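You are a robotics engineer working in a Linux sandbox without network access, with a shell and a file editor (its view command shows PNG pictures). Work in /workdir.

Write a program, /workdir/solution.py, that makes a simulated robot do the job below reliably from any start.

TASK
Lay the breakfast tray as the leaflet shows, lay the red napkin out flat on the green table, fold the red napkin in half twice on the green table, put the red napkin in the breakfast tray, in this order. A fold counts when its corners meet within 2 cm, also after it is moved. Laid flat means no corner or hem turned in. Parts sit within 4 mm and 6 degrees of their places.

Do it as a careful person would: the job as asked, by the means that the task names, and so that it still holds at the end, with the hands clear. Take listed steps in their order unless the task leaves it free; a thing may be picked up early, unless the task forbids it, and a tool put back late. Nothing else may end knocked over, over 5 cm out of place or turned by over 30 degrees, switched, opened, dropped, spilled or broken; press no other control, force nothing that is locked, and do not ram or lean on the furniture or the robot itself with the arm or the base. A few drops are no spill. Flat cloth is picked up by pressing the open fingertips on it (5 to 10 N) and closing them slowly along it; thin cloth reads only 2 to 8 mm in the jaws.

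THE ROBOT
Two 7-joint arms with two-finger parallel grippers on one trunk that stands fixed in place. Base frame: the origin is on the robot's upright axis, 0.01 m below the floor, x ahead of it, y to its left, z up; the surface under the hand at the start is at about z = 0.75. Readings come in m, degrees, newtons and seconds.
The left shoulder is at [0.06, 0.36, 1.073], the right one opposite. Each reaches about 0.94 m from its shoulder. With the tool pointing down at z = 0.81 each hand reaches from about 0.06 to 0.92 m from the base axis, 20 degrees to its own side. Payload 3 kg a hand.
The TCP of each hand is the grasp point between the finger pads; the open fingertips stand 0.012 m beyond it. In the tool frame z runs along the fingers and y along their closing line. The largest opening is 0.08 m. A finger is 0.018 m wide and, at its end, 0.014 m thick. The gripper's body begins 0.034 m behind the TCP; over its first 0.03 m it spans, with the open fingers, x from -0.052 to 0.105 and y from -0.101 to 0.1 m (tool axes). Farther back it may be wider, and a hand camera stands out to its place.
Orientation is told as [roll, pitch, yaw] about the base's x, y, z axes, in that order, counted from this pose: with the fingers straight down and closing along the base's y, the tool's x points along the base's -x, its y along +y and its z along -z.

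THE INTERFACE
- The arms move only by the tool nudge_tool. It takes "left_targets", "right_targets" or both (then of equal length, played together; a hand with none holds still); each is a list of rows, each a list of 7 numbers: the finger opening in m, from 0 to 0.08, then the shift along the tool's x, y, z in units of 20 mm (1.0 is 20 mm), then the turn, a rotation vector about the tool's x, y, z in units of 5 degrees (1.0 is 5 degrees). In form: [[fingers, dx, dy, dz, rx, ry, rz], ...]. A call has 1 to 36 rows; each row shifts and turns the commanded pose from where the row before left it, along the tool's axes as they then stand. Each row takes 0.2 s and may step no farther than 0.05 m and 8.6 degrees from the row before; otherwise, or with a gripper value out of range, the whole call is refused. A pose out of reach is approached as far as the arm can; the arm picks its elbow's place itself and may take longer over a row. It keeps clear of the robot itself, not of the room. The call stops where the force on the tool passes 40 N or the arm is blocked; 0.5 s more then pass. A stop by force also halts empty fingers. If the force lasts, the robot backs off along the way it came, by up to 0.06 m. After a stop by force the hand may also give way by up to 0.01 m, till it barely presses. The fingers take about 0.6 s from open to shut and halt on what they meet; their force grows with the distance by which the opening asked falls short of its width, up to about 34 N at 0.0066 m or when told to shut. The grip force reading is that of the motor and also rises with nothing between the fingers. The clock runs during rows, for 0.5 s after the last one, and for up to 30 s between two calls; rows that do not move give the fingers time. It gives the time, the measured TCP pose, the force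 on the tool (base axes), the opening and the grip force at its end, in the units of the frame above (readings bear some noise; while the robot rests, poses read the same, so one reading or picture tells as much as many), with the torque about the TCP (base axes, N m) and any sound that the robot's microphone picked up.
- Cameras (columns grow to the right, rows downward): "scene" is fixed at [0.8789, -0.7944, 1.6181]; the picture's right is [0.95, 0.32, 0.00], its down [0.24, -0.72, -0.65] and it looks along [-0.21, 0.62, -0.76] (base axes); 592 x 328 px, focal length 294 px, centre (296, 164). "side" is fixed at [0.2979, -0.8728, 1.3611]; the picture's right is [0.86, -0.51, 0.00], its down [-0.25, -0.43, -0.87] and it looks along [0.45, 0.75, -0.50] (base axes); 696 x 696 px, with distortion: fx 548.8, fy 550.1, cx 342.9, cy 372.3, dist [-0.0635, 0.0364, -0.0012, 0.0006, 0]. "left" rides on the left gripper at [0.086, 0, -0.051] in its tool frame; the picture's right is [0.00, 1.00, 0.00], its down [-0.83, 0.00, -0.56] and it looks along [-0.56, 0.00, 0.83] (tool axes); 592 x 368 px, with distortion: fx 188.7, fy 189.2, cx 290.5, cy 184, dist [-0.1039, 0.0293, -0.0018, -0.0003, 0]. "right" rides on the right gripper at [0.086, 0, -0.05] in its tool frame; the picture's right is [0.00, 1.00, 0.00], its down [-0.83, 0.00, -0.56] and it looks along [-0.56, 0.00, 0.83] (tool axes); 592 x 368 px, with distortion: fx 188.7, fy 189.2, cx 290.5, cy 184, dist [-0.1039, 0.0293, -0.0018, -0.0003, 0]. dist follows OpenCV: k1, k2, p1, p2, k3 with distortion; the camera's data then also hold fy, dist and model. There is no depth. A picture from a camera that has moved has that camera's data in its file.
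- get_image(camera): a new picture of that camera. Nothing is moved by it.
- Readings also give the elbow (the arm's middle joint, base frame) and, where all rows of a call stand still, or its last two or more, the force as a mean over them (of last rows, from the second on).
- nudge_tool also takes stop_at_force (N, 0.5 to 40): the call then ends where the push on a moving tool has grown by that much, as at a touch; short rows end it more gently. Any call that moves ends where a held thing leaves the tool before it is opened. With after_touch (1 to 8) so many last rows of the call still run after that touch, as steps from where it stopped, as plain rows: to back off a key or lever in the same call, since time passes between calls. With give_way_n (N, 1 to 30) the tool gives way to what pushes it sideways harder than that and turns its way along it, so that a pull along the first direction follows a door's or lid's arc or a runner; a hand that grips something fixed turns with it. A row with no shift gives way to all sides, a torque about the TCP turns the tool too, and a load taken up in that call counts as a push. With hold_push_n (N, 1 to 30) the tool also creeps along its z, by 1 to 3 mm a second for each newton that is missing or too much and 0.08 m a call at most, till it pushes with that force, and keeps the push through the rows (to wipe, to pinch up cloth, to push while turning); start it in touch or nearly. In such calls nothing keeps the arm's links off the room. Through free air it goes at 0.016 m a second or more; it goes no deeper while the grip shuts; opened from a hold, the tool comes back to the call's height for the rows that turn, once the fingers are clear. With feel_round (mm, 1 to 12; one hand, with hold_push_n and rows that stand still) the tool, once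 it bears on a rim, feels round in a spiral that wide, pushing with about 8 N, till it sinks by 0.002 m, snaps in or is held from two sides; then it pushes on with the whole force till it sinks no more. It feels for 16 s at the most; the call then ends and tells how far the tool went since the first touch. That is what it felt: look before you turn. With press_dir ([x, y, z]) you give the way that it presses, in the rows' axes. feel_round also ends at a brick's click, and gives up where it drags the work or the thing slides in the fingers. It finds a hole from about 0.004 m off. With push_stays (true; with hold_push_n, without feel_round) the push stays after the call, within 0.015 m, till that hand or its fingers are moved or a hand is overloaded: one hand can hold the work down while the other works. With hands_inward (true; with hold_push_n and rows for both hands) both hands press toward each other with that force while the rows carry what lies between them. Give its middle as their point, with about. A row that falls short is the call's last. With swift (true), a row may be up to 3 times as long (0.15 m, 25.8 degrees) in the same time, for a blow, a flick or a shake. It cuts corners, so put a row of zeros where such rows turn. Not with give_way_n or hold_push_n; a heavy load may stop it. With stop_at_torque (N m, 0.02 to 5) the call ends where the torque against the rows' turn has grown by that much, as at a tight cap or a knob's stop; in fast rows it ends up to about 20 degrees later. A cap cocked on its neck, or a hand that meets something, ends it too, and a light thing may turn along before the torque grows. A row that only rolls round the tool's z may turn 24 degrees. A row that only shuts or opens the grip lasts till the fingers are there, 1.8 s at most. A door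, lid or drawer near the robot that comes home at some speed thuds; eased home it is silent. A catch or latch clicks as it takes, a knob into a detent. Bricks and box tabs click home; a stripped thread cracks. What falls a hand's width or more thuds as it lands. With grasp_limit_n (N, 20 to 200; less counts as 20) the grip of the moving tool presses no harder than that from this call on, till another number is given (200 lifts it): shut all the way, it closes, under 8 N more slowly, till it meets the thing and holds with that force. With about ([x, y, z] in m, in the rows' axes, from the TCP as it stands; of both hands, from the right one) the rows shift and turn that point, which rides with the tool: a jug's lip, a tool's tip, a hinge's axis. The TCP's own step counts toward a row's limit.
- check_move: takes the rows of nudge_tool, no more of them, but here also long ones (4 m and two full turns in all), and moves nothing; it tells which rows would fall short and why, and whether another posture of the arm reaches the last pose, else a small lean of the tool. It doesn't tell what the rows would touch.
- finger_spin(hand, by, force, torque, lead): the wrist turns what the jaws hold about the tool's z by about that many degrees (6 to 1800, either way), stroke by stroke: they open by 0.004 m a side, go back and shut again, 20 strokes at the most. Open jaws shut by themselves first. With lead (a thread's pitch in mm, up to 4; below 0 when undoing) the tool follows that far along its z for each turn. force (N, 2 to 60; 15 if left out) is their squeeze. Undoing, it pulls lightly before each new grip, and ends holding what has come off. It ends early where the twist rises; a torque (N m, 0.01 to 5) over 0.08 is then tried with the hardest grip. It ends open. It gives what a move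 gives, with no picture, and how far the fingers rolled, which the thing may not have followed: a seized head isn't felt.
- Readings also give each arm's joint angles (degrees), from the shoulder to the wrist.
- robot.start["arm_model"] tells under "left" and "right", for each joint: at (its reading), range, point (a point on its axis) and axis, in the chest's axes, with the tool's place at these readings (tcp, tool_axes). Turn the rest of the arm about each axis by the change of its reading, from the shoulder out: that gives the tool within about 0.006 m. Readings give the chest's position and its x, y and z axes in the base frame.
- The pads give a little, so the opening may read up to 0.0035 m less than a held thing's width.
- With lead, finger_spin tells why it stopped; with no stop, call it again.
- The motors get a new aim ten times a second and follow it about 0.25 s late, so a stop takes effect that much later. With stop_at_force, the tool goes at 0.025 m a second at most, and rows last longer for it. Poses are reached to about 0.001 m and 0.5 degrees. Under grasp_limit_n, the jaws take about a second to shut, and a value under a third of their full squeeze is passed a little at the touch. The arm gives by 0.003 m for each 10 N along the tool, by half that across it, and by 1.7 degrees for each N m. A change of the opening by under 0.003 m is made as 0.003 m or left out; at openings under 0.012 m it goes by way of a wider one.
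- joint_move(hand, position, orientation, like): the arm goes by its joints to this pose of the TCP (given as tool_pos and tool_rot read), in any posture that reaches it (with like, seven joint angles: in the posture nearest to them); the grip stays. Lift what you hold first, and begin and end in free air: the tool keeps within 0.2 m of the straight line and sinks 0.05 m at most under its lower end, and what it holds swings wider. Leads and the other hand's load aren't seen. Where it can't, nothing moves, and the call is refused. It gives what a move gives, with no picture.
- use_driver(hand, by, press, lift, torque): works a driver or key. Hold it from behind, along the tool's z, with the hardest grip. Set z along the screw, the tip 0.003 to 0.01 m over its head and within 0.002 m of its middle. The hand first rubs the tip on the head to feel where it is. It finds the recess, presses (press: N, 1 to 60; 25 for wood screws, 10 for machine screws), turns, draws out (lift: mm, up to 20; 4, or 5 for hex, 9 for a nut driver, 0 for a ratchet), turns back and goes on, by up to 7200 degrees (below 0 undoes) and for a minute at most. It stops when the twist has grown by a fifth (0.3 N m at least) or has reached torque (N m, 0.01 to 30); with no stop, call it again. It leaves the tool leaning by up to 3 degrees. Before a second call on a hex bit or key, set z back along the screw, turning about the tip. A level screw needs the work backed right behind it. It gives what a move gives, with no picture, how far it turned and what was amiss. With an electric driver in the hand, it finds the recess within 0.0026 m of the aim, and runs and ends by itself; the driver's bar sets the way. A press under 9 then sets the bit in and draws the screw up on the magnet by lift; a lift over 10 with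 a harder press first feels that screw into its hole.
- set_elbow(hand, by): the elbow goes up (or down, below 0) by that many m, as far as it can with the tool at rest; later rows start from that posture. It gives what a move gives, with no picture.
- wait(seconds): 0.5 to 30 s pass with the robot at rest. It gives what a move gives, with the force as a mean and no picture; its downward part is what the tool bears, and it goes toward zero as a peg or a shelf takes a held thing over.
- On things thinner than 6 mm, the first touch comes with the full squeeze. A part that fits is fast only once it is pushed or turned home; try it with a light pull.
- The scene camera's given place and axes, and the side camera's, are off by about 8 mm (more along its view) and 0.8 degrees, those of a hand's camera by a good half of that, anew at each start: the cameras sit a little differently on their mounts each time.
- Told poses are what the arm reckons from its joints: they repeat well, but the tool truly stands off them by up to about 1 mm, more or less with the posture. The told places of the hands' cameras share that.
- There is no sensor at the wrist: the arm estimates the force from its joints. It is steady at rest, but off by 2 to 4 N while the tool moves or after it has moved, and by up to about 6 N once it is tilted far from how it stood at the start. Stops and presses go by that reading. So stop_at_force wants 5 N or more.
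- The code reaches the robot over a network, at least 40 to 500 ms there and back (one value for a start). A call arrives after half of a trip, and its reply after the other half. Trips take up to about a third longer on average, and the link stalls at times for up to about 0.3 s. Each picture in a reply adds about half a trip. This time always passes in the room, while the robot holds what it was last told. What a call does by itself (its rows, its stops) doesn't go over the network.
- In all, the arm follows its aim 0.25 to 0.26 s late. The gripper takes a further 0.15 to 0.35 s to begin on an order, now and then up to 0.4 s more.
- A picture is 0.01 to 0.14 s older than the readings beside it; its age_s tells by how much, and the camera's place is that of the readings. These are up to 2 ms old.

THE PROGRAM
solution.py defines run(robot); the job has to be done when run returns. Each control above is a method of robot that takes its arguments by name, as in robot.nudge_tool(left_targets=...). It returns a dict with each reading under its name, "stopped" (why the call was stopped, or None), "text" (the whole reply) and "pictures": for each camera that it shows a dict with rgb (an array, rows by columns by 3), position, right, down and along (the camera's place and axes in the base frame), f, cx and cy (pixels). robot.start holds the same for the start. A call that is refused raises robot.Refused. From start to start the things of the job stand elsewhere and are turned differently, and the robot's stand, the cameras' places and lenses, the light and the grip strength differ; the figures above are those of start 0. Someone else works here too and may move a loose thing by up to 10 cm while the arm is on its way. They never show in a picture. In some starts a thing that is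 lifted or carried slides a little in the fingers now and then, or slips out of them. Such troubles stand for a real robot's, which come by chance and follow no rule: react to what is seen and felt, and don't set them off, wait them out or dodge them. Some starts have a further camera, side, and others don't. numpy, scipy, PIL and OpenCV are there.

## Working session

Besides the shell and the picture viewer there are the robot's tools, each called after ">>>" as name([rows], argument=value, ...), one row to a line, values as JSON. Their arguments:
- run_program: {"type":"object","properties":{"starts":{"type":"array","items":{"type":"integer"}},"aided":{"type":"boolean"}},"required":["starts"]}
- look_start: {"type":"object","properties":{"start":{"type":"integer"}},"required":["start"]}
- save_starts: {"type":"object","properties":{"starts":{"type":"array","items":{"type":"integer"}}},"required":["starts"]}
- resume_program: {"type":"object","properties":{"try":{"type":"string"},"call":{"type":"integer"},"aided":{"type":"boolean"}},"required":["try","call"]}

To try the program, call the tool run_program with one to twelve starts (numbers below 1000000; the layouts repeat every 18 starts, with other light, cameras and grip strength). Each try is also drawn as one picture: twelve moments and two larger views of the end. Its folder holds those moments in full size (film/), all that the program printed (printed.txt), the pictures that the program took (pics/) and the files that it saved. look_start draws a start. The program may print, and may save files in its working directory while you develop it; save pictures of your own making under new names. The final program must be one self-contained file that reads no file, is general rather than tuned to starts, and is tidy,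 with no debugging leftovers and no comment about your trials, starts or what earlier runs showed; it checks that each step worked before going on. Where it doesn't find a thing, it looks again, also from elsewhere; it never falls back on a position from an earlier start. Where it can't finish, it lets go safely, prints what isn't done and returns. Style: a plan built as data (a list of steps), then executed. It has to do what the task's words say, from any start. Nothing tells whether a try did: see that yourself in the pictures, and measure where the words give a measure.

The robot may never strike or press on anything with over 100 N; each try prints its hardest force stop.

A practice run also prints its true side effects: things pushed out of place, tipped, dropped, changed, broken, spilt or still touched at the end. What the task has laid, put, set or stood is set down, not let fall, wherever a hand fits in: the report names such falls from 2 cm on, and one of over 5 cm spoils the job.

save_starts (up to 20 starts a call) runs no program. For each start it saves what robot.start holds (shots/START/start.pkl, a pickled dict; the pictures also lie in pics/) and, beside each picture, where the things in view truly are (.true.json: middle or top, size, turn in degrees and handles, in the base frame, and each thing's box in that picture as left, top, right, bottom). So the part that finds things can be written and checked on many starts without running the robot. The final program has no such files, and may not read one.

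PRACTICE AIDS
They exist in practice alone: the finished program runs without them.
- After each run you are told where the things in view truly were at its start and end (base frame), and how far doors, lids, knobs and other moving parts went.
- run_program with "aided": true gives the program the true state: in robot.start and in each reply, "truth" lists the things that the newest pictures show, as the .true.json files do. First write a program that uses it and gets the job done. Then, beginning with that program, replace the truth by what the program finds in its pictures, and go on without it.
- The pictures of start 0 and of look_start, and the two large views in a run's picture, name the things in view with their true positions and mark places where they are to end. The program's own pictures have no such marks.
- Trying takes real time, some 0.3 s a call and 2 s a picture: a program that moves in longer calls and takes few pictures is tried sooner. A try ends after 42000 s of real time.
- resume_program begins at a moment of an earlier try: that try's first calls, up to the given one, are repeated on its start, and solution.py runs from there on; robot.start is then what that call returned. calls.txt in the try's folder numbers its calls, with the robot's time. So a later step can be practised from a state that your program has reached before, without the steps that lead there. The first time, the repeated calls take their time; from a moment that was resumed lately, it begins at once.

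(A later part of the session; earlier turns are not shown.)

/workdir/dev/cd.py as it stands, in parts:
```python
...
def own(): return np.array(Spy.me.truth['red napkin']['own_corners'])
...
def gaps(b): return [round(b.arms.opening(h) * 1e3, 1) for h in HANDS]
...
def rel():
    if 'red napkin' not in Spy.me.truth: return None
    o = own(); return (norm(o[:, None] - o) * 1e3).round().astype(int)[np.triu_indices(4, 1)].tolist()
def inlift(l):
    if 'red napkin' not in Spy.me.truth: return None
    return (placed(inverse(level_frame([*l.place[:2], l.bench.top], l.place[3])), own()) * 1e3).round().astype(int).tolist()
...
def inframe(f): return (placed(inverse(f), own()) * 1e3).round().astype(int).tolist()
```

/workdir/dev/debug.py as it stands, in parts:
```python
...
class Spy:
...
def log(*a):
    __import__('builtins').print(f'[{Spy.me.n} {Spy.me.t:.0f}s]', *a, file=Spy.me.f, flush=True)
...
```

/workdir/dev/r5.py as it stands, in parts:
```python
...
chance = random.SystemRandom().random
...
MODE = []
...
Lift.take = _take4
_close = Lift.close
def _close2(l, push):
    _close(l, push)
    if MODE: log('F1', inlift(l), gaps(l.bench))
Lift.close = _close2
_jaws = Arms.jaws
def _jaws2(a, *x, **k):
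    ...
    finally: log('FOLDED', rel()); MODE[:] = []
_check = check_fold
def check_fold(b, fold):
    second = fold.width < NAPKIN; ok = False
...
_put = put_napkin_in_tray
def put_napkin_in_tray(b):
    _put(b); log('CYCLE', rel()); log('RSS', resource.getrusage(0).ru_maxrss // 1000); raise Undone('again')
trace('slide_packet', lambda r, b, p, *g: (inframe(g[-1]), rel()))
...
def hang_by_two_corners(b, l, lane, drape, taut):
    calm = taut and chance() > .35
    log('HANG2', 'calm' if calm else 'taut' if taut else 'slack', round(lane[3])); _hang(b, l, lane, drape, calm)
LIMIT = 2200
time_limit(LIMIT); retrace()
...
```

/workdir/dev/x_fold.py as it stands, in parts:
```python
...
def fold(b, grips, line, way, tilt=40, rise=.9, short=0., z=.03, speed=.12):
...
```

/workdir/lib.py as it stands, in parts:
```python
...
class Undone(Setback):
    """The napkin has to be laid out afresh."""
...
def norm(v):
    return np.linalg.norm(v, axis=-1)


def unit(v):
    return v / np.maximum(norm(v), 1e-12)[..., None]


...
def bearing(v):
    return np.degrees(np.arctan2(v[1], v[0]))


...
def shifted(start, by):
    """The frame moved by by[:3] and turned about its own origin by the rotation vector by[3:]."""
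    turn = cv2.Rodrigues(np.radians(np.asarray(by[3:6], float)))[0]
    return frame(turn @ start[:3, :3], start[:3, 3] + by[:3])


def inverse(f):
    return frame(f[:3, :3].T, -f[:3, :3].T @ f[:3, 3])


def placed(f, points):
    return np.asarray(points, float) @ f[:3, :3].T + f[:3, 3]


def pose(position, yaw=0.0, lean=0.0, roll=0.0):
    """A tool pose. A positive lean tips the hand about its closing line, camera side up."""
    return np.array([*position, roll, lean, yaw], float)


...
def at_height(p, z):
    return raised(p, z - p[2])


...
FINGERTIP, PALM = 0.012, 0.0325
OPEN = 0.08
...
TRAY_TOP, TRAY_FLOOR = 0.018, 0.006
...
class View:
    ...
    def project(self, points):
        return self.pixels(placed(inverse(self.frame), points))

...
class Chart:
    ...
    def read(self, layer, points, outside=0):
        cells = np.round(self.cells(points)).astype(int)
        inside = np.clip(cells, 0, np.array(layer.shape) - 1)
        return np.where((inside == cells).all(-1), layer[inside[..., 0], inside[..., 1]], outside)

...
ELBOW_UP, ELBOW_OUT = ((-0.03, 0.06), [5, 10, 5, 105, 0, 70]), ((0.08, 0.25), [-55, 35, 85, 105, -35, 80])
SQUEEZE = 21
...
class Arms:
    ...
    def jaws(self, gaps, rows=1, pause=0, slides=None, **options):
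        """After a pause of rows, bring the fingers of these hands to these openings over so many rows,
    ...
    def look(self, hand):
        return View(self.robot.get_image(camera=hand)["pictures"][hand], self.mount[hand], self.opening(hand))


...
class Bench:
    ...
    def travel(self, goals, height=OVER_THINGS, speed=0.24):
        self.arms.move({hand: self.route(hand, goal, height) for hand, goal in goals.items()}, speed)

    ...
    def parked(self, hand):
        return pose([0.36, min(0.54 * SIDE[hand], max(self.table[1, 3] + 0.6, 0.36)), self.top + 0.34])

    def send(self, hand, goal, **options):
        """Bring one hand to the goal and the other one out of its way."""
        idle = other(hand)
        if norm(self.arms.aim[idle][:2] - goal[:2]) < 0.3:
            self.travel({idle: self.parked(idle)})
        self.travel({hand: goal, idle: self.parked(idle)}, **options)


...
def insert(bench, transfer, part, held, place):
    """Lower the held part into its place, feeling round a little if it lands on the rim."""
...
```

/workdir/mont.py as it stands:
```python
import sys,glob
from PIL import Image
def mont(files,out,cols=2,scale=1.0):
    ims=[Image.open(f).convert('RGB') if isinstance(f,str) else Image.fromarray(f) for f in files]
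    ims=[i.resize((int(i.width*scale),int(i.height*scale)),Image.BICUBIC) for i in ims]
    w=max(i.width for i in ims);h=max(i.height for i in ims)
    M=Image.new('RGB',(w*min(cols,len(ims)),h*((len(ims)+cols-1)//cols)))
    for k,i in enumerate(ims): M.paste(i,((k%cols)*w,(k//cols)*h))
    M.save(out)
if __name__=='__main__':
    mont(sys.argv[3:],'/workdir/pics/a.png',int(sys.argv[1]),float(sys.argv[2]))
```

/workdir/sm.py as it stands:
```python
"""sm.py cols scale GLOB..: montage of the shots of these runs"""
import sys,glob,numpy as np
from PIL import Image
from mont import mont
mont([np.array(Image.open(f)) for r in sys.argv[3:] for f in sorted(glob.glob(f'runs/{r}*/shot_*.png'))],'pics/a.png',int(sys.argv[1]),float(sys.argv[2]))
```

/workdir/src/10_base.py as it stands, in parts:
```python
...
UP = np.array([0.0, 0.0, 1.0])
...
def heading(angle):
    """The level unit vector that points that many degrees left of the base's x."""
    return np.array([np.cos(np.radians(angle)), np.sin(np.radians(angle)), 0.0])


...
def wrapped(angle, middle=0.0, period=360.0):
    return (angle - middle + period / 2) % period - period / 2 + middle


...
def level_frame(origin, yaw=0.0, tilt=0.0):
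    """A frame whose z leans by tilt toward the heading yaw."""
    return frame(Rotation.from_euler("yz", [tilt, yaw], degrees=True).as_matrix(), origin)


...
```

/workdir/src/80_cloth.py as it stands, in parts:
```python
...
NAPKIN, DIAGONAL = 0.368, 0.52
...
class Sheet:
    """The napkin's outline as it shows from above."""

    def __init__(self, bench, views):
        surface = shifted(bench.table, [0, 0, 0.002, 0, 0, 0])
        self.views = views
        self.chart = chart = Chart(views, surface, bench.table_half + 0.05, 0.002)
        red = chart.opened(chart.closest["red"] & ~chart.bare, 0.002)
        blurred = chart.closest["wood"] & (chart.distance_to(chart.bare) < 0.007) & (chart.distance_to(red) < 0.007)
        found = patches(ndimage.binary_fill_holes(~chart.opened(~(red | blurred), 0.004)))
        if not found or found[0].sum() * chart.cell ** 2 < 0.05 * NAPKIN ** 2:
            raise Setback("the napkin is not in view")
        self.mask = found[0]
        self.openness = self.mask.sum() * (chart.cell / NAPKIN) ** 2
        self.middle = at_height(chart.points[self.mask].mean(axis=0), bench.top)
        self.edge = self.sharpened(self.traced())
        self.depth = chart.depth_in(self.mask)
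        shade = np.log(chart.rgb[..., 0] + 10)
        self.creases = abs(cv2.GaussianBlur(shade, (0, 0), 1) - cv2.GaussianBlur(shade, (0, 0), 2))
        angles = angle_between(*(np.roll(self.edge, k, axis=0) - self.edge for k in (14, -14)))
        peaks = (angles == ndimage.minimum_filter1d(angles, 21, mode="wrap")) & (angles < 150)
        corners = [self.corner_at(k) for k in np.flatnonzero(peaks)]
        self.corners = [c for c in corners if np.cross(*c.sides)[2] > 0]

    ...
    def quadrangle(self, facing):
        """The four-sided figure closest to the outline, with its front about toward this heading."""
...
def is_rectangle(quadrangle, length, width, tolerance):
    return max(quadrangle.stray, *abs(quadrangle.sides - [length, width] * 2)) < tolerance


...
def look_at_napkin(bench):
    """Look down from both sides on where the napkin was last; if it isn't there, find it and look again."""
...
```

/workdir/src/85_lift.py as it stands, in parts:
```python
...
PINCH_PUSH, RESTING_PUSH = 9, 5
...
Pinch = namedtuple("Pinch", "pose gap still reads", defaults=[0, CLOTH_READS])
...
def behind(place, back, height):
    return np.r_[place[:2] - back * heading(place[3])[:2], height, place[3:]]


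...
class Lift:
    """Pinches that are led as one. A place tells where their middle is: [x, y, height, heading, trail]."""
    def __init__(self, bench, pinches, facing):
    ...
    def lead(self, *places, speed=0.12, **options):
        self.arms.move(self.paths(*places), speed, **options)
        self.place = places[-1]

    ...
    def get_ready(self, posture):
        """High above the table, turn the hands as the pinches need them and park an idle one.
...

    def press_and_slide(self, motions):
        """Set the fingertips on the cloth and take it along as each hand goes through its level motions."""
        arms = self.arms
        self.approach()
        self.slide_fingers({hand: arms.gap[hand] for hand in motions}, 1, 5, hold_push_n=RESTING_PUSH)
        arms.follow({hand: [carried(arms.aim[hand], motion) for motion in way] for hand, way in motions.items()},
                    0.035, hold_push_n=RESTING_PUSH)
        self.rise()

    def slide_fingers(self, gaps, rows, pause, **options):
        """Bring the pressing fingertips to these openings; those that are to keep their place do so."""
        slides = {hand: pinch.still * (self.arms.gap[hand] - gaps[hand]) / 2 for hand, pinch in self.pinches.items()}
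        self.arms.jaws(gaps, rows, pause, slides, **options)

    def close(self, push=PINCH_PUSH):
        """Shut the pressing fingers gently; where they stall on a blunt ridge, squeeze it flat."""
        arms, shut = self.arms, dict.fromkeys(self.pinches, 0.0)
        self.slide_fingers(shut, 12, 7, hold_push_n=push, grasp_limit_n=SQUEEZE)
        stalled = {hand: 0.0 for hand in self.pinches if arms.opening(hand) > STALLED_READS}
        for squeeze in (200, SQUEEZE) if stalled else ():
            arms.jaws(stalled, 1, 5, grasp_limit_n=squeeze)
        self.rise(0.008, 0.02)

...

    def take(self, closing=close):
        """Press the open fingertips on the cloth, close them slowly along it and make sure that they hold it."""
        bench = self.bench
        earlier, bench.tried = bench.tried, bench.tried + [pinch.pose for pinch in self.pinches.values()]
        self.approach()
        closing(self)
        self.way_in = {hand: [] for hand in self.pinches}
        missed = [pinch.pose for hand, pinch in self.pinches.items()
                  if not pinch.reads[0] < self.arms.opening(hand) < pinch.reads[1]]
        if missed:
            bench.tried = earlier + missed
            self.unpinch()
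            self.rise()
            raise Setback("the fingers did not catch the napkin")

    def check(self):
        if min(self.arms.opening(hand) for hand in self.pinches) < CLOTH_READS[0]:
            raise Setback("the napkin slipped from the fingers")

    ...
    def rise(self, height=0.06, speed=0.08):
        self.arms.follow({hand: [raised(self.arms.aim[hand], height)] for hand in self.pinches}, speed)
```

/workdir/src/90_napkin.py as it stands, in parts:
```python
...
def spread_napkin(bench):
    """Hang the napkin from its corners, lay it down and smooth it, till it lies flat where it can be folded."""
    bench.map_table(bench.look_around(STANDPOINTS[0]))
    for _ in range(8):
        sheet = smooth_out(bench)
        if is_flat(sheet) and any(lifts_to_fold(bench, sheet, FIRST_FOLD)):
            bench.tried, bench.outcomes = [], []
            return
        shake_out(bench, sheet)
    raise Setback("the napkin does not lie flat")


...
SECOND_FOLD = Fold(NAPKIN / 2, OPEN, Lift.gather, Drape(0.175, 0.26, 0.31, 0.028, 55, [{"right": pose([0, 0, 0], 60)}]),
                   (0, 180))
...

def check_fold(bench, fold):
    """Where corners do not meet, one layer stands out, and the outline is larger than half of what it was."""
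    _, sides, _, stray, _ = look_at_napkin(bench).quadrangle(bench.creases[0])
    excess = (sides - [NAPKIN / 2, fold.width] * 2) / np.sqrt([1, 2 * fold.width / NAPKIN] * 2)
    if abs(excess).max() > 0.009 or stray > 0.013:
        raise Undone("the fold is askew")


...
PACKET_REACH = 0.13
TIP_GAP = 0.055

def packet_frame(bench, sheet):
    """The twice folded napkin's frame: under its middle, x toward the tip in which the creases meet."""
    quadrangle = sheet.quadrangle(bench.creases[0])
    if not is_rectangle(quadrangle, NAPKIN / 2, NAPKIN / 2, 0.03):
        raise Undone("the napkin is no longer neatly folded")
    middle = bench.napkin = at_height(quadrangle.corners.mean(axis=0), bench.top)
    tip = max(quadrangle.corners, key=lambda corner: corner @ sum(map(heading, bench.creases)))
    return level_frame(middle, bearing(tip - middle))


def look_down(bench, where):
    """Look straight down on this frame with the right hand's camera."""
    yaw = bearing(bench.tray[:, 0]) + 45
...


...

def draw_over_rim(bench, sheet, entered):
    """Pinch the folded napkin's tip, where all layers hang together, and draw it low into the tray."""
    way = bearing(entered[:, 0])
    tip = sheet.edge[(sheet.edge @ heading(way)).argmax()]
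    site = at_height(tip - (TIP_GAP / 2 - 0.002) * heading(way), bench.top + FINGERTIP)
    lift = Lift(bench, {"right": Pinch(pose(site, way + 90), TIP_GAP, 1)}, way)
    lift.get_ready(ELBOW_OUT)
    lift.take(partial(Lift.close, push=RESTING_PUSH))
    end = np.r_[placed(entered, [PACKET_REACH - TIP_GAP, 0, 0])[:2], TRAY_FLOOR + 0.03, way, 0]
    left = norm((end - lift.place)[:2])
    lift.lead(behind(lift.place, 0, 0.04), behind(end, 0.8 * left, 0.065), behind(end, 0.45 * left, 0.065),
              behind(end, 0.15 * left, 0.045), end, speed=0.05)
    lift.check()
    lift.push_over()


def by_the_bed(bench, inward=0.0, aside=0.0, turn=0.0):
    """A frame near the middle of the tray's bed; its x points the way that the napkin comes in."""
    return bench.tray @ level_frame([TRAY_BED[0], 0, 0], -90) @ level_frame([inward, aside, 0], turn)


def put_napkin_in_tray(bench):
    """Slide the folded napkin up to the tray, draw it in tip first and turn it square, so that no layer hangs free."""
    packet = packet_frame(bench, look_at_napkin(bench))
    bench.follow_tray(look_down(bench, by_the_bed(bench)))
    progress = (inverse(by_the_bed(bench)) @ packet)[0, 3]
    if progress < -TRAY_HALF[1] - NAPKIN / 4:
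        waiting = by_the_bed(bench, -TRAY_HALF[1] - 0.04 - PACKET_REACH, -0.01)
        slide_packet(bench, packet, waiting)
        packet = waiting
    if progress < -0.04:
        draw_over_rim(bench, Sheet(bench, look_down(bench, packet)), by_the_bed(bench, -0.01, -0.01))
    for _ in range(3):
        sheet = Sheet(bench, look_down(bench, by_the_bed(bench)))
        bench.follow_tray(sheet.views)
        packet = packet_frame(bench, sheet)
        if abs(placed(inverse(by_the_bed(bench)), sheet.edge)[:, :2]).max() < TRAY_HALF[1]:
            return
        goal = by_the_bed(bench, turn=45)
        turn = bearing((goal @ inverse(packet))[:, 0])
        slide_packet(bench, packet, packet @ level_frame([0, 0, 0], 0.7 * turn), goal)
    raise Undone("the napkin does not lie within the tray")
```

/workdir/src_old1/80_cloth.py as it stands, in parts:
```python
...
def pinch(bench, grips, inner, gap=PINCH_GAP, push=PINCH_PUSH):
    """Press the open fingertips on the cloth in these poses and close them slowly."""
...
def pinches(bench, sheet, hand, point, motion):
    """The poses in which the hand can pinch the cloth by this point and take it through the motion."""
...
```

View /workdir/pics/a.png

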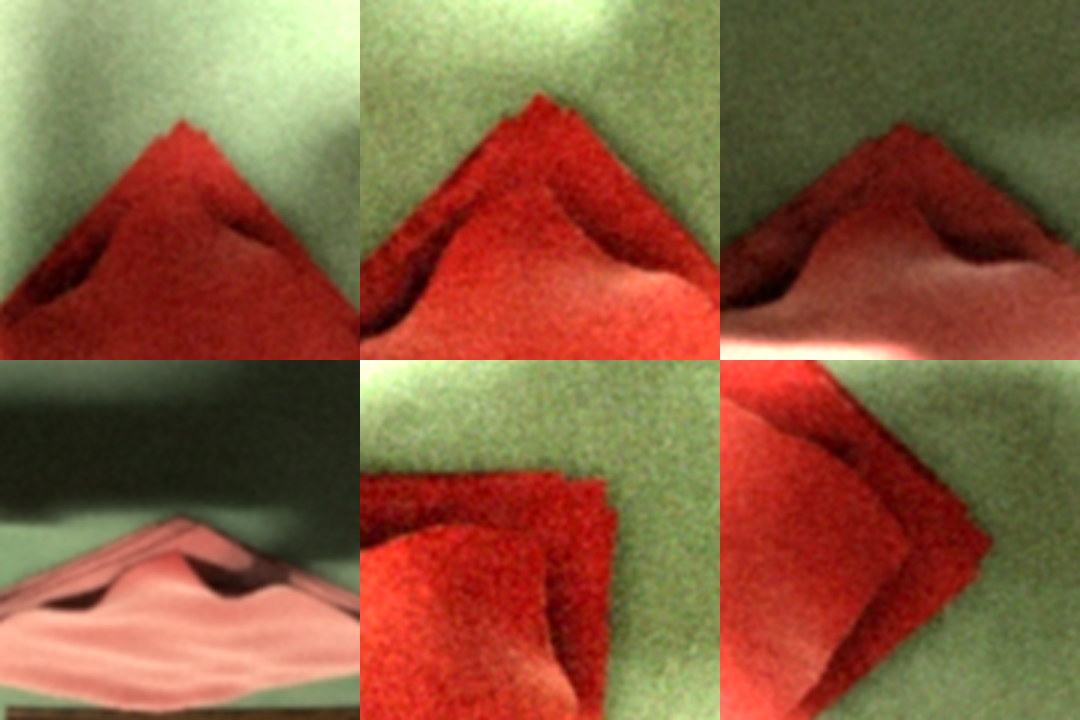

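```bash
cd /workdir && cat ed.py && sed -n '/^class Chart/,/^def /p' src/40_world.py && sed -n '/def follow_tray/,/def [a-z_]*(self/p' src/60_bench.py && cat mock.py | head -80
```

```text
def sub(f,a,b):
    s=open(f).read(); assert s.count(a)==1,(f,a,s.count(a)); open(f,'w').write(s.replace(a,b))
def fn(f,name,new):
    """replace the def/class `name` (top-level, or method if name starts with '.') with new text"""
    import ast
    s=open(f).read(); L=s.split('\n'); t=ast.parse(s)
    nodes=[n for n in (ast.walk(t) if name[0]=='.' else t.body) if getattr(n,'name',None)==name.lstrip('.') and isinstance(n,(ast.FunctionDef,ast.ClassDef)) and (n.col_offset>0)==(name[0]=='.')]
    assert len(nodes)==1,(name,len(nodes)); n=nodes[0]
    if new.strip(): L[n.lineno-1:n.end_lineno]=new.strip('\n').split('\n')
    else:
        e=n.end_lineno
        while e<len(L) and not L[e].strip(): e+=1
        L[n.lineno-1:e]=[]
    open(f,'w').write('\n'.join(L))
class Chart:
    """A level grid of cells with, for each colour, the number of views that show it there."""

    def __init__(self, views, where, half, cell):
        self.frame, self.half, self.cell = where, np.asarray(half, float), cell
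        cells = np.indices(np.round(2 * self.half / cell).astype(int) + 1)
        self.points = self.point(np.moveaxis(cells, 0, -1))
        colours = [view.colours(self.points) for view in views]
        self.count = {name: np.sum([c[name] for c in colours], axis=0, dtype=np.int16) for name in colours[0]}
        self.bare = self.count["green"] > 0
        self.covered = ~self.bare & (self.count["seen"] > 0)
        nearest = np.argmin([np.where(c["seen"], norm(self.points - view.eye), np.inf)
                             for c, view in zip(colours, views)], axis=0)
        self.closest = {name: np.choose(nearest, [c[name] for c in colours]) for name in colours[0]}
        self.rgb = np.choose(nearest[..., None], [sample(view.rgb, view.project(self.points)) for view in views])
        self.cloth = self.covered & (2 * self.count["red"] > self.count["seen"])

    def point(self, cells):
        flat = np.asarray(cells, float) * self.cell - self.half
        return placed(self.frame, np.concatenate([flat, np.zeros_like(flat[..., :1])], -1))

    def cells(self, points):
        return (placed(inverse(self.frame), points)[..., :2] + self.half) / self.cell

    def read(self, layer, points, outside=0):
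        cells = np.round(self.cells(points)).astype(int)
        inside = np.clip(cells, 0, np.array(layer.shape) - 1)
        return np.where((inside == cells).all(-1), layer[inside[..., 0], inside[..., 1]], outside)

    def distance_to(self, mask):
        return ndimage.distance_transform_edt(~mask) * self.cell if mask.any() else np.ones(mask.shape)

    def depth_in(self, mask):
        """How far each cell lies inside the mask; below zero, outside."""
        return self.distance_to(~mask) - self.distance_to(mask)

    def opened(self, mask, radius):
        """The mask without whatever is narrower than twice the radius."""
        return mask & (self.distance_to(self.distance_to(~mask) > radius) <= radius + self.cell)

    def rectangle(self, mask):
        """The smallest rectangle round the mask: its frame, x along the short side, and half sizes."""
        corners = self.point(cv2.boxPoints(cv2.minAreaRect(np.argwhere(mask).astype(np.float32))))
        short, long = sorted(np.diff(corners[:3], axis=0), key=norm)
        return level_frame(corners.mean(axis=0), wrapped(bearing(short), 0, 180)), norm([short, long]) / 2


def patches(mask):
    def follow_tray(self, views):
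        """Measure the tray anew by what shows of its border, in case it was nudged."""
        turned = [self.tray @ level_frame([0, 0, 0], turn) for turn in range(-9, 10, 3)]
        score, tray = max((best_shift(views, tray_border, tray, square_of_shifts(0.045, 0.003)) for tray in turned),
                          key=lambda result: result[0])
        if score < 0.25:
            raise Setback("the tray is not in view")
        self.note_tray(refined(views, tray_border, tray, [0.005, 0.005, 0, 0, 0, 2], (4, 2)))
        self.map_table(self.views)

    def note_tray(self, tray):
"""smoke test of the napkin stage of solution.py with a kinematic fake robot"""
import os,sys,pickle,numpy as np,cv2,inspect
os.makedirs('/tmp/mock',exist_ok=True); sys.path.insert(0,'/workdir'); os.chdir('/tmp/mock')
import solution as S
from solution import *
D=pickle.load(open('/workdir/runs/015_start8/data.pkl','rb')); P0=[p for p in D['pics'].values() if p['cam']=='left'][0]
def rect(f,x0,x1,w): return placed(f,[[x1,w/2,0],[x0,w/2,0],[x0,-w/2,0],[x1,-w/2,0]])
class R:
    class Refused(Exception): pass
    def __init__(s):
        s.f={h:tool_frame(pose([.5,.25*SIDE[h],1.0])) for h in HANDS}; s.g=dict.fromkeys(HANDS,.08); s.cloth=rect(D['table']@level_frame([-.14,.1,0]),-.1,.1,.3); s.start=s.wait()
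        K=np.array([[P0['f'],0,P0['cx']-.5],[0,P0['fy'],P0['cy']-.5],[0,0,1]]); px=np.indices((368,592))[::-1].reshape(2,-1).T.astype(float)
        s.rays=np.c_[cv2.undistortPoints(px[:,None],K,np.array(P0['dist'],float))[:,0],np.ones(len(px))]
    def wait(s,**k):
        r={'time_s':0,'text':'time_s','stopped':None,'chest axes':np.eye(3),'chest position':[0,0,1.073],'truth':[dict(name='red napkin',own_corners=s.cloth,lies_open=1,centre=s.cloth.mean(0),top_z=.75)]}
        for h in HANDS: p=tool_pose(s.f[h]); r.update({h+'_tool_pos':p[:3],h+'_tool_rot':p[3:],h+'_finger_gap':max(s.g[h],.003),h+'_force':[0,0,0],h+'_elbow':[.1,.36*SIDE[h],1.3],h+'_joint angles':[0]*7})
        return r
    def joint_move(s,**k): return s.wait()
    def set_elbow(s,**k): return s.wait()
    def check_move(s,**k): return {'text':''}
    def nudge_tool(s,**k):
        n={len(k[h+'_targets']) for h in HANDS if h+'_targets' in k}; assert len(n)==1 and 0<max(n)<=36
        for h in HANDS:
            f0=s.f[h]
            for r in k.get(h+'_targets',[]):
                r=np.array(r); m=3 if k.get('swift') else 1; assert 0<=r[0]<=.08 and norm(r[1:4])*.02<=.05*m and norm(r[4:])*5<=8.6*m,r
                s.g[h]=r[0]; s.f[h]=s.f[h]@frame(Rotation.from_rotvec(r[4:]*5,degrees=True).as_matrix(),r[1:4]*.02)
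            if h+'_targets' in k and k.get('hold_push_n') and s.g[h]==.08: s.cloth=placed(s.f[h]@inverse(f0),s.cloth)
        return s.wait()
    def get_image(s,camera):
        h=camera if camera in HANDS else 'left'; t,e=D['mount'][h]; c=s.f[h]@t; ct=c@shifted(np.eye(4),e); d=s.rays@ct[:3,:3].T
        p=ct[:3,3]+d*((D['table'][2,3]-ct[2,3])/np.minimum(d[:,2],-1e-3))[:,None]; im=np.full((len(p),3),120,np.uint8)
        for q,col in ((rect(D['table'],-.35,.35,.99),(100,130,95)),(rect(D['tray'],-.158,.158,.248),(140,80,45)),(rect(D['table']@level_frame([.2,-.2,0]),-.1,.1,.42),(220,210,200)),(s.cloth,(200,50,50))):
            im[np.all([np.cross(b-a,p-a)[:,2]>0 for a,b in zip(q,np.roll(q,-1,0))],0)]=col
        r=s.wait(); r['pictures']={camera:dict({k:P0[k] for k in ('f','fy','cx','cy','dist')},rgb=im.reshape(368,592,3),position=c[:3,3],right=c[:3,0],down=c[:3,1],along=c[:3,2])}; return r
r=R()
def bearings(b):
    for h in HANDS: b.arms.mount[h].error=D['mount'][h][1]
    b.table,b.table_half,b.tray=D['table'],D['half'],D['tray']; b.map_table(b.look_from_above())
_lay=Lift.lay
def lay(l,lane,d,*a): _lay(l,lane,d,*a); r.cloth=rect(level_frame([*lane[:2],l.bench.top],lane[3]),.015-d.length,.015,.185 if d.width==SECOND_FOLD.drape.width else .364)
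Lift.lay=lay
_un=Lift.push_over
def un(l,*a):
    _un(l,*a)
    if len(l.pinches)==1: r.cloth=rect(D['tray']@level_frame([-.03,0,0],45),-.09,.09,.18)
Lift.push_over=un
S.PLAN[:]=[Step('b',bearings,(),1)]+[s._replace(attempts=2) for s in S.PLAN if 'napkin' in s.name and 'off' not in s.name]
S.run(r)
if os.path.exists('log.txt'): os.system("grep -A12 -E 'Traceback' log.txt | tail -8; grep -E 'PRINT|END' log.txt | cut -c1-150; rm log.txt")
```

```bash
cd /workdir && cat > /tmp/e.py <<'E'
import sys; sys.path.insert(0,'/workdir'); from ed import *
C,L,N,P=('src/'+f for f in ('80_cloth.py','85_lift.py','90_napkin.py','95_plan.py'))
sub(C,'''    def __init__(self, bench, views):
        surface = shifted(bench.table, [0, 0, 0.002, 0, 0, 0])''','''    def __init__(self, bench, views, height=0.0):
        surface = shifted(bench.table, [0, 0, height + 0.002, 0, 0, 0])''')
fn(C,'is_flat','''
def is_flat(sheet, leeway=0.003):
    """Whether the napkin lies at its full size, with straight hems and no corner turned in.

    A corner that curls up still covers its place in a slanting view, and looks less blunt than it is.
    """
    corners, sides, _, stray, bluntness = sheet.quadrangle(0)
    spans = (sides[:2] + sides[2:]) / 2
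    curls_up = sheet.chart.read(sheet.chart.count["red"], corners + 0.006 * unit(sheet.middle - corners)) > 0
    flaws = [NAPKIN - 0.002 - spans.mean(), NAPKIN - 0.005 - spans.min(), stray - 0.009,
             *bluntness - np.where(curls_up, 0.008, 0.0105)]
    return max(flaws) < leeway
''')
sub(N,'''        if is_flat(sheet) and any(lifts_to_fold''','''        leeway = np.interp(sum(bench.outcomes), (4, 10), (0, 0.004))
        if is_flat(sheet, leeway) and any(lifts_to_fold''')
sub(L,'''    def close(self, push=PINCH_PUSH):''','''    def close(self):''')
sub(L,'''12, 7, hold_push_n=push,''','''12, 7, hold_push_n=PINCH_PUSH,''')
sub(L,'''    def take(self, closing=close):''','''    def nip(self):
        """Shut the fingers just clear of the table, so that they take all layers alike by their edges."""
        self.bear_down()
        self.rise(0.0025, 0.02)
        self.arms.jaws(dict.fromkeys(self.pinches, 0.0), 12, grasp_limit_n=SQUEEZE)
        self.rise(0.008, 0.02)

    def take(self, closing=close):''')
sub(L,'''        self.slide_fingers({hand: arms.gap[hand] for hand in motions}, 1, 5, hold_push_n=RESTING_PUSH)
''','''        self.bear_down()
''')
sub(L,'''    def press_and_slide(self, motions):''','''    def bear_down(self):
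        self.slide_fingers({hand: pinch.gap for hand, pinch in self.pinches.items()}, 1, 6, hold_push_n=RESTING_PUSH)

    def press_and_slide(self, motions):''')
fn(N,'check_fold','''
def judge_fold(bench, sheet, fold):
    """Where corners do not meet, one layer stands out, and the outline is larger than half of what it was."""
    _, sides, _, stray, _ = sheet.quadrangle(bench.creases[0])
    excess = (sides - [NAPKIN / 2, fold.width] * 2) / np.sqrt([1, 2 * fold.width / NAPKIN] * 2)
    if abs(excess).max() > 0.0105 or stray > 0.013:
        raise Undone("the fold is askew")


def check_fold(bench, fold):
    judge_fold(bench, look_at_napkin(bench), fold)
''')
sub(N,'TIP_GAP = 0.055','TIP_LENGTH = 0.021')
fn(N,'draw_over_rim','''
def draw_over_rim(bench, sheet, entered):
    """Take the folded napkin's tip, where all layers hang together, from both sides and draw it low into the tray."""
    way = bearing(entered[:, 0])
    edge = placed(inverse(entered), sheet.edge)
    along = edge[:, 0].max() - TIP_LENGTH
    across = edge[edge[:, 0] > along - 0.01, 1]
    site = at_height(placed(entered, [along, (across.min() + across.max()) / 2, 0]), bench.top + FINGERTIP)
    lift = Lift(bench, {"right": Pinch(pose(site, way + 180), OPEN)}, way)
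    lift.get_ready(ELBOW_OUT)
    lift.take(Lift.nip)
    end = np.r_[placed(entered, [PACKET_REACH - TIP_LENGTH - 0.005, 0, 0])[:2], TRAY_FLOOR + 0.022, way, 0]
    left = norm((end - lift.place)[:2])
    lift.lead(behind(lift.place, 0, 0.04), behind(end, 0.8 * left, 0.065), behind(end, 0.45 * left, 0.065),
              behind(end, 0.15 * left, 0.045), end, speed=0.05)
    lift.check()
    bench.arms.jaws({"right": OPEN}, 4)
    lift.rise()
''')
sub(N,'if not is_rectangle(quadrangle, NAPKIN / 2, NAPKIN / 2, 0.03):','if not is_rectangle(quadrangle, NAPKIN / 2, NAPKIN / 2, 0.04):')
sub(N,'''        sheet = Sheet(bench, look_down(bench, by_the_bed(bench)))
''','''        sheet = Sheet(bench, look_down(bench, by_the_bed(bench)), TRAY_FLOOR)
''')
sub(N,'''TRAY_HALF[1]:
            return
''','''TRAY_HALF[1]:
            return judge_fold(bench, sheet, SECOND_FOLD)
''')
E
python3 /tmp/e.py && grep -n "partial" src/*.py; grep -n "Pinch(" src/*.py | cut -c1-160; cat sq.py; python3 sq.py 092 | cut -c1-400
```

```text
src/10_base.py:9:from functools import cached_property, partial
src/90_napkin.py:44:        pinch = Pinch(bench.reaching(hand, at_height(site, bench.top + FINGERTIP), yaw), gap, still)
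src/90_napkin.py:72:                press = Pinch(pose(sheet.middle + distance * outward + FINGERTIP * UP, bearing(-outward)), 0.02, 0)
src/90_napkin.py:227:        end = Pinch(bench.reaching(hand, site, bearing(bench.table[:, 0]) - SIDE[hand] * yaw), 0.0, 0)
src/90_napkin.py:315:        pinches[hand] = Pinch(pose(at_height(site, bench.top + FINGERTIP), bearing(inward)), fold.gap, 0, reads)
src/90_napkin.py:401:    press = Lift(bench, {hand: Pinch(pose(packet[:3, 3] + UP * FINGERTIP, MIDDLE_YAW[hand] - turn / 2), OPEN)}, 0)
src/90_napkin.py:426:    lift = Lift(bench, {"right": Pinch(pose(site, way + 180), OPEN)}, way)
"""sequence of napkin actions per start: sq.py RUN"""
import re,glob,sys
for f in sorted(glob.glob(f'runs/{sys.argv[1]}_start*/log.txt'),key=lambda s:int(s.split('start')[1].split('/')[0])):
    out=[]; want=False; last=''
    for l in open(f):
        m=re.match(r'\[(\d+) (\d+)s\] (.*)',l)
        if not m: continue
        n,t,x=m.groups()
        if x.startswith('HANG2'): w=x.split(); out.append(f'{n}'+w[1][0].upper()+('v' if int(w[2])>90 else '^'))
        elif x.startswith('PINCH') and 'MISS' in x: out.append('x'+x[6])
        elif x.startswith('lay '):
            want=True
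            if re.search(r'(79|80)\.\d',x): out.append('one')
        elif x.startswith('sheet') and want: out.append('='+x.split(']],')[1].split(',')[0].strip()[1:]); want=False
        elif x.startswith('FOLD '): w=x.split(); out.append(f'| {n}F{w[1]}'); last=w[1]
        elif x.startswith('FOLDED'): r=sorted(eval(x[7:])); out.append(str(r[:2] if last=='1' else r[-1:]).replace(' ',''))
        elif 'TWIST' in x: out.append('@' if 'True' in x else '@no')
        elif x.startswith('STALL'): out.append('stall')
        elif x.startswith('CYCLE'): out.append(f'DONE{max(eval(x[6:]))}@{t}')
        elif x.startswith('PRINT') and 'napkin' in x.split(':')[0] and not any(k in x for k in('did not catch','again','nowhere')) or 'askew' in x and 'PRINT' in x or 'ready' in x and 'PRINT' in x: out.append('<'+' '.join(x.split()[-2:])[:14]+'>')
    print(f.split('start')[1].split('/')[0]+':',' '.join(out).replace(' =','='))
54: stall one=.32 270S^=.35 299Sv xl 320Sv=.76 346S^ xl @ 380S^=.82 406Sv=.73 433S^=.8 459Sv xl xr 480Sv stall=.79 one=.37 525S^=.46 @ 568S^=.47 @ 610Sv=.47 @ 653S^ stall=.72 @ 693C^=.89 713S^ <lie flat>=.9 762C^ xr 783Sv=.86 | 831F1 [8,12]=.51 | 857F2 [39]=.26 DONE13@1891 one=.44 970S^=.34 998S^=.33 1026S^ xl 1047S^=.39 1076Sv=.86
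55: one=.43 272S^=.89 298Cv=.98 343T^=.59 372S^=.75 398Sv=.77 424S^=.81 @ 463C^ xr @ 518C^=.96 | 569F1 [2,11]=.52 | 595F2 [34]=.27 <is askew> one=.28 650S^=.52 676Sv=.74 702S^=.86 729Cv=.9 @ 762C^ xr 783C^=.9 847Cv=.97 892Tv=.79 918C^=.91 | 948F1 [2,18]=.51 | 973F2 [32]=.25 DONE19@2255
57: one=.25 222S^ stall=.48 254Tv=.99 280C^=.98 | 310F1 [4,17]=.52 | 335F2 [30]=.27 <is askew> one=.21 one=.29 413S^=.27 442S^=.36 472Sv=.62 498S^=.46 527Sv xl 548Sv=.84 574C^=.98 | 604F1 [5,5]=.52 | 629F2 xl [375] | 651F2 stall xr [377] | 674F2 [33]=.27 <is askew> one=.29 728S^=.49 754S^=.51 783C^=.51 804S^=.76 831Cv=.84 @ @ 875S^=.96 | 910F1 [1,6]=.52 | 935F2 xl [371] | 957F2 xl [373] | 978F2 [3
61: one=.24 stall one=.32 228Sv=.42 259Sv=.36 290S^ stall xr 313S^=.51 @ 352Sv=.94 | 389F1 [14,42]=.51 | 414F2 [27]=.27 <is askew> one=.24 stall one=.35 491Sv=.46 521Sv=.56 547S^=.8 @ 585T^=.94 | 630F1 [2,26]=.52 | 656F2 [57]=.25 DONE14@1541 one=.26 776Sv=.34 806S^=.77 @ 844C^=.92 @ 876S^ xl 898S^ xl 919S^ stall=.75 @ 960Sv=.76 @ 999S^=.79 @
64: stall one=.25 one=.3 292S^=.46 322Sv=.6 @ 360C^=.95 394Sv=.97 445C^=.96 | 475F1 [8,18]=.51 | 500F2 stall xr [360] | 524F2 534T^ [518] <this fold>=.96 | 578F1 [5,5]=.51 | 603F2 stall [20]=.27 <is askew> one=.22 one=.24 one=.27 699S^=.58 728Tv=.85 | 796F1 [13,33]=.51 | 821F2 [35]=.27 <is askew> one=.42 875S^=.45 904Sv=.63 @ 942S^ stall=.49 973Sv=.73 @ 1012C^=.98
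66: one=.32 241Sv stall=.9 315T^=.91 385Tv=.97 | 431F1 [7,11]=.52 | 456F2 [33]=.27 <is askew> xl one=.29 531S^=.51 558Sv=.73 584S^ xl 606Sv=.54 633S^=.98 684Cv=.86 @ 728Sv=.93 | 784F1 [2,6]=.52 | 810F2 stall xl [377] | 833F2 stall [35]=.27 <is askew> one=.31 890S^ stall=.63 918Tv xr 939Tv stall=.92 1010C^=.94 | 1062F1 [6,7]=.51
68: one=.32 290S^=.59 319Sv xl 340S^=.5 367Sv xr 388Sv=.86 @ 426T^=.94 477Tv=.97 515Cv=.88 546S^ stall xr 603Tv=.79 629C^=.99 | 647F1 [7,15]=.51 | 674F2 [31]=.25 <is askew> one=.29 729S^=.47 @ @ 781S^=.71 @ 821C^=.95 841Tv=.86 @ 891T^=.96 | 938F1 [2,9]=.51 | 963F2 [12]=.25 DONE14@2081 one=.45 1077Sv=.84
69: one=.25 239S^=.3 268Sv=.52 @ 312S^=.85 338Sv=.96 | 407F1 [24,50]=.53 <is askew> @ 456C^=.96 476Cv=.94 496S^ xl 517Tv xr @ 551S^=.96 578C^=.8 599Cv=.96 @ 672Cv=.98 @ 738Cv=.96 801Cv=.97 832T^=.86 860Cv <lie flat>=.92 889C^=.78 910Cv=.95 | 939F1 [5,7]=.51 | 964F2 stall xl [366] | 988F2 stall xl [371] | 1012F2 stall xr [375] | 1035F2 stall xr [376] | 1068F2 @ [376]
70: one=.36 209Sv xl 231S^=.4 260S^=.44 289S^=.41 318Sv=.73 344S^=.75 370Cv=.81 390S^=.64 415Sv <lie flat>=.77 one=.36 468S^ stall=.42 499Sv=.82 @ 538C^=.88 559C^=.89 612Cv=.89 | 653F1 [2,7]=.51 | 678F2 stall xl [373] | 702F2 stall xr [370] | 726F2 stall xr [375] | 749F2 stall xr [374] | 773F2 stall xr [372] | 797F2 stall xr [373] | 820F2 @ 841C^ [512] <this fold>=.95 | 899F1 [5,6]=.52 | 924F2 sta
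71: one=.34 328S^ stall=.54 @ 372S^=.93 | 420F1 [5,8]=.52 | 445F2 [13]=.26 <is askew> one=.28 501S^=.38 530C^=.39 553S^ xr 574S^=.41 603Sv xr 624Sv=.65 650S^=.44 676Sv=.46 @ 718S^ stall=.46 one=.37 763S^=.32 792S^=.59 @ 833S^ <lie flat>=.73 @ 879C^=.94 @ 910C^=.96 @ @ 953Sv xr
```

```bash
cd /workdir && cat > /tmp/e.py <<'E'
import sys; sys.path.insert(0,'/workdir'); from ed import *
sub('src/10_base.py','import cached_property, partial','import cached_property')
R='dev/r5.py'
sub(R,'''_close = Lift.close
def _close2(l, push):
    _close(l, push)
    if MODE: log('F1', inlift(l), gaps(l.bench))
Lift.close = _close2
''','')
sub(R,'_check = check_fold\n','_judge = judge_fold\n')
fn(R,'check_fold','''
def judge_fold(b, sheet, fold):
    second = fold.width < NAPKIN; ok = False; intray = len(sheet.views) == 1
    try: _judge(b, sheet, fold); ok = True
    except Undone:
        if intray or second and max(rel()) <= 20: ok = 'kept'
        else: raise
    finally:
        q = sheet.quadrangle(b.creases[0]); log('CHECK', 1 + second + intray, ok, (q.sides * 1e3).round().astype(int), round(q.stray * 1e3), (q.bluntness * 1e3).round().astype(int), rel())
        if second:
            f = level_frame(at_height(q.corners.mean(axis=0), b.top), b.creases[0]); log('GEOM', round(wrapped(b.creases[1] - b.creases[0])), inframe(f), (placed(inverse(f), q.corners)[:, :2] * 1e3).round().astype(int).tolist())
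def kshot(b, cam, pt):
    v = b.arms.look(cam); x, y = v.project(pt); im = cv2.getRectSubPix(v.rgb, (120, 120), (float(x), float(y)))
    im = 255 * np.clip(im / np.percentile(im, 99), 0, 1); log('KSHOT', rel())
    cv2.imwrite(f'corner_{Spy.me.n:04d}.png', cv2.resize(im, (240, 240), interpolation=cv2.INTER_CUBIC).clip(0, 255).astype(np.uint8)[..., ::-1])
_draw = draw_over_rim
def draw_over_rim(b, sheet, entered):
    k = at_height(own().mean(axis=0), b.top); way = bearing(entered[:, 0]); b.arms.gap['left'] = OPEN
    for z, d, lean in ((.04, .055, 0), (.05, -.02, -25)):
        b.send('left', pose(k + z * UP + d * heading(way), way, lean), height=.1); kshot(b, 'left', k + .01 * heading(way))
    b.travel({'left': b.parked('left')}); _draw(b, Sheet(b, look_down(b, level_frame(sheet.middle))), entered)
''')
sub(R,'''    _put(b); log('CYCLE', rel());''','''    _put(b); k = at_height(own().mean(axis=0), b.top + TRAY_FLOOR); y = bearing(b.tray[:, 0])
    b.send('right', pose(k + .04 * UP + .055 * heading(y), y), height=.1); kshot(b, 'right', k); log('CYCLE', rel());''')
sub(R,"calm = taut and chance() > .35","calm = taut")
sub(R,"LIMIT = 2200","LIMIT = 2800")
E
python3 /tmp/e.py && ./build.sh dev/debug.py dev/cd.py dev/r5.py && OMP_NUM_THREADS=1 timeout 550 python3 mock.py; cat mem.sh; ls dev/STOP; free -m; du -sh runs; df -h /workdir | tail -1
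```

```text
[221 0s] PRINT lay the napkin out flat: the napkin does not lie flat
[362 0s] PRINT put the napkin in the tray: the napkin is no longer neatly folded
[365 0s] PRINT not done: lay the napkin out flat
[365 0s] PRINT not done: fold the napkin in half
[365 0s] PRINT not done: straighten the folded napkin
[365 0s] PRINT not done: fold the napkin in half again
[365 0s] PRINT not done: comb the napkin's corners out
[365 0s] PRINT not done: check the folded napkin
[365 0s] PRINT not done: put the napkin in the tray
[365 0s] END real 21
#!/bin/sh
while true; do echo "$(date +%H:%M) $(free -m | awk '/Mem/{print $3}') $(pgrep -c python)"; sleep 60; done > /tmp/mem.log
               total        used        free      shared  buff/cache   available
Mem:            3984         431        3334          13         485        3553
Swap:              0           0           0
6.2G	runs
/dev/vda        252G  8.2G   73G  11% /ls: cannot access 'dev/STOP': No such file or directory
```

```bash
cd /workdir && cat > /tmp/e.py <<'E'
import sys; sys.path.insert(0,'/workdir'); from ed import *
sub('mock.py','_un=Lift.push_over','_un=Lift.check')
sub('mock.py','Lift.push_over=un','Lift.check=un')
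sub('mock.py','else .364)','else .371)')
E
python3 /tmp/e.py && OMP_NUM_THREADS=1 timeout 550 python3 mock.py
```

```text
[231 0s] PRINT put the napkin in the tray: again
[520 0s] PRINT put the napkin in the tray: again
[523 0s] PRINT not done: lay the napkin out flat
[523 0s] PRINT not done: fold the napkin in half
[523 0s] PRINT not done: straighten the folded napkin
[523 0s] PRINT not done: fold the napkin in half again
[523 0s] PRINT not done: comb the napkin's corners out
[523 0s] PRINT not done: check the folded napkin
[523 0s] PRINT not done: put the napkin in the tray
[523 0s] END real 32
```

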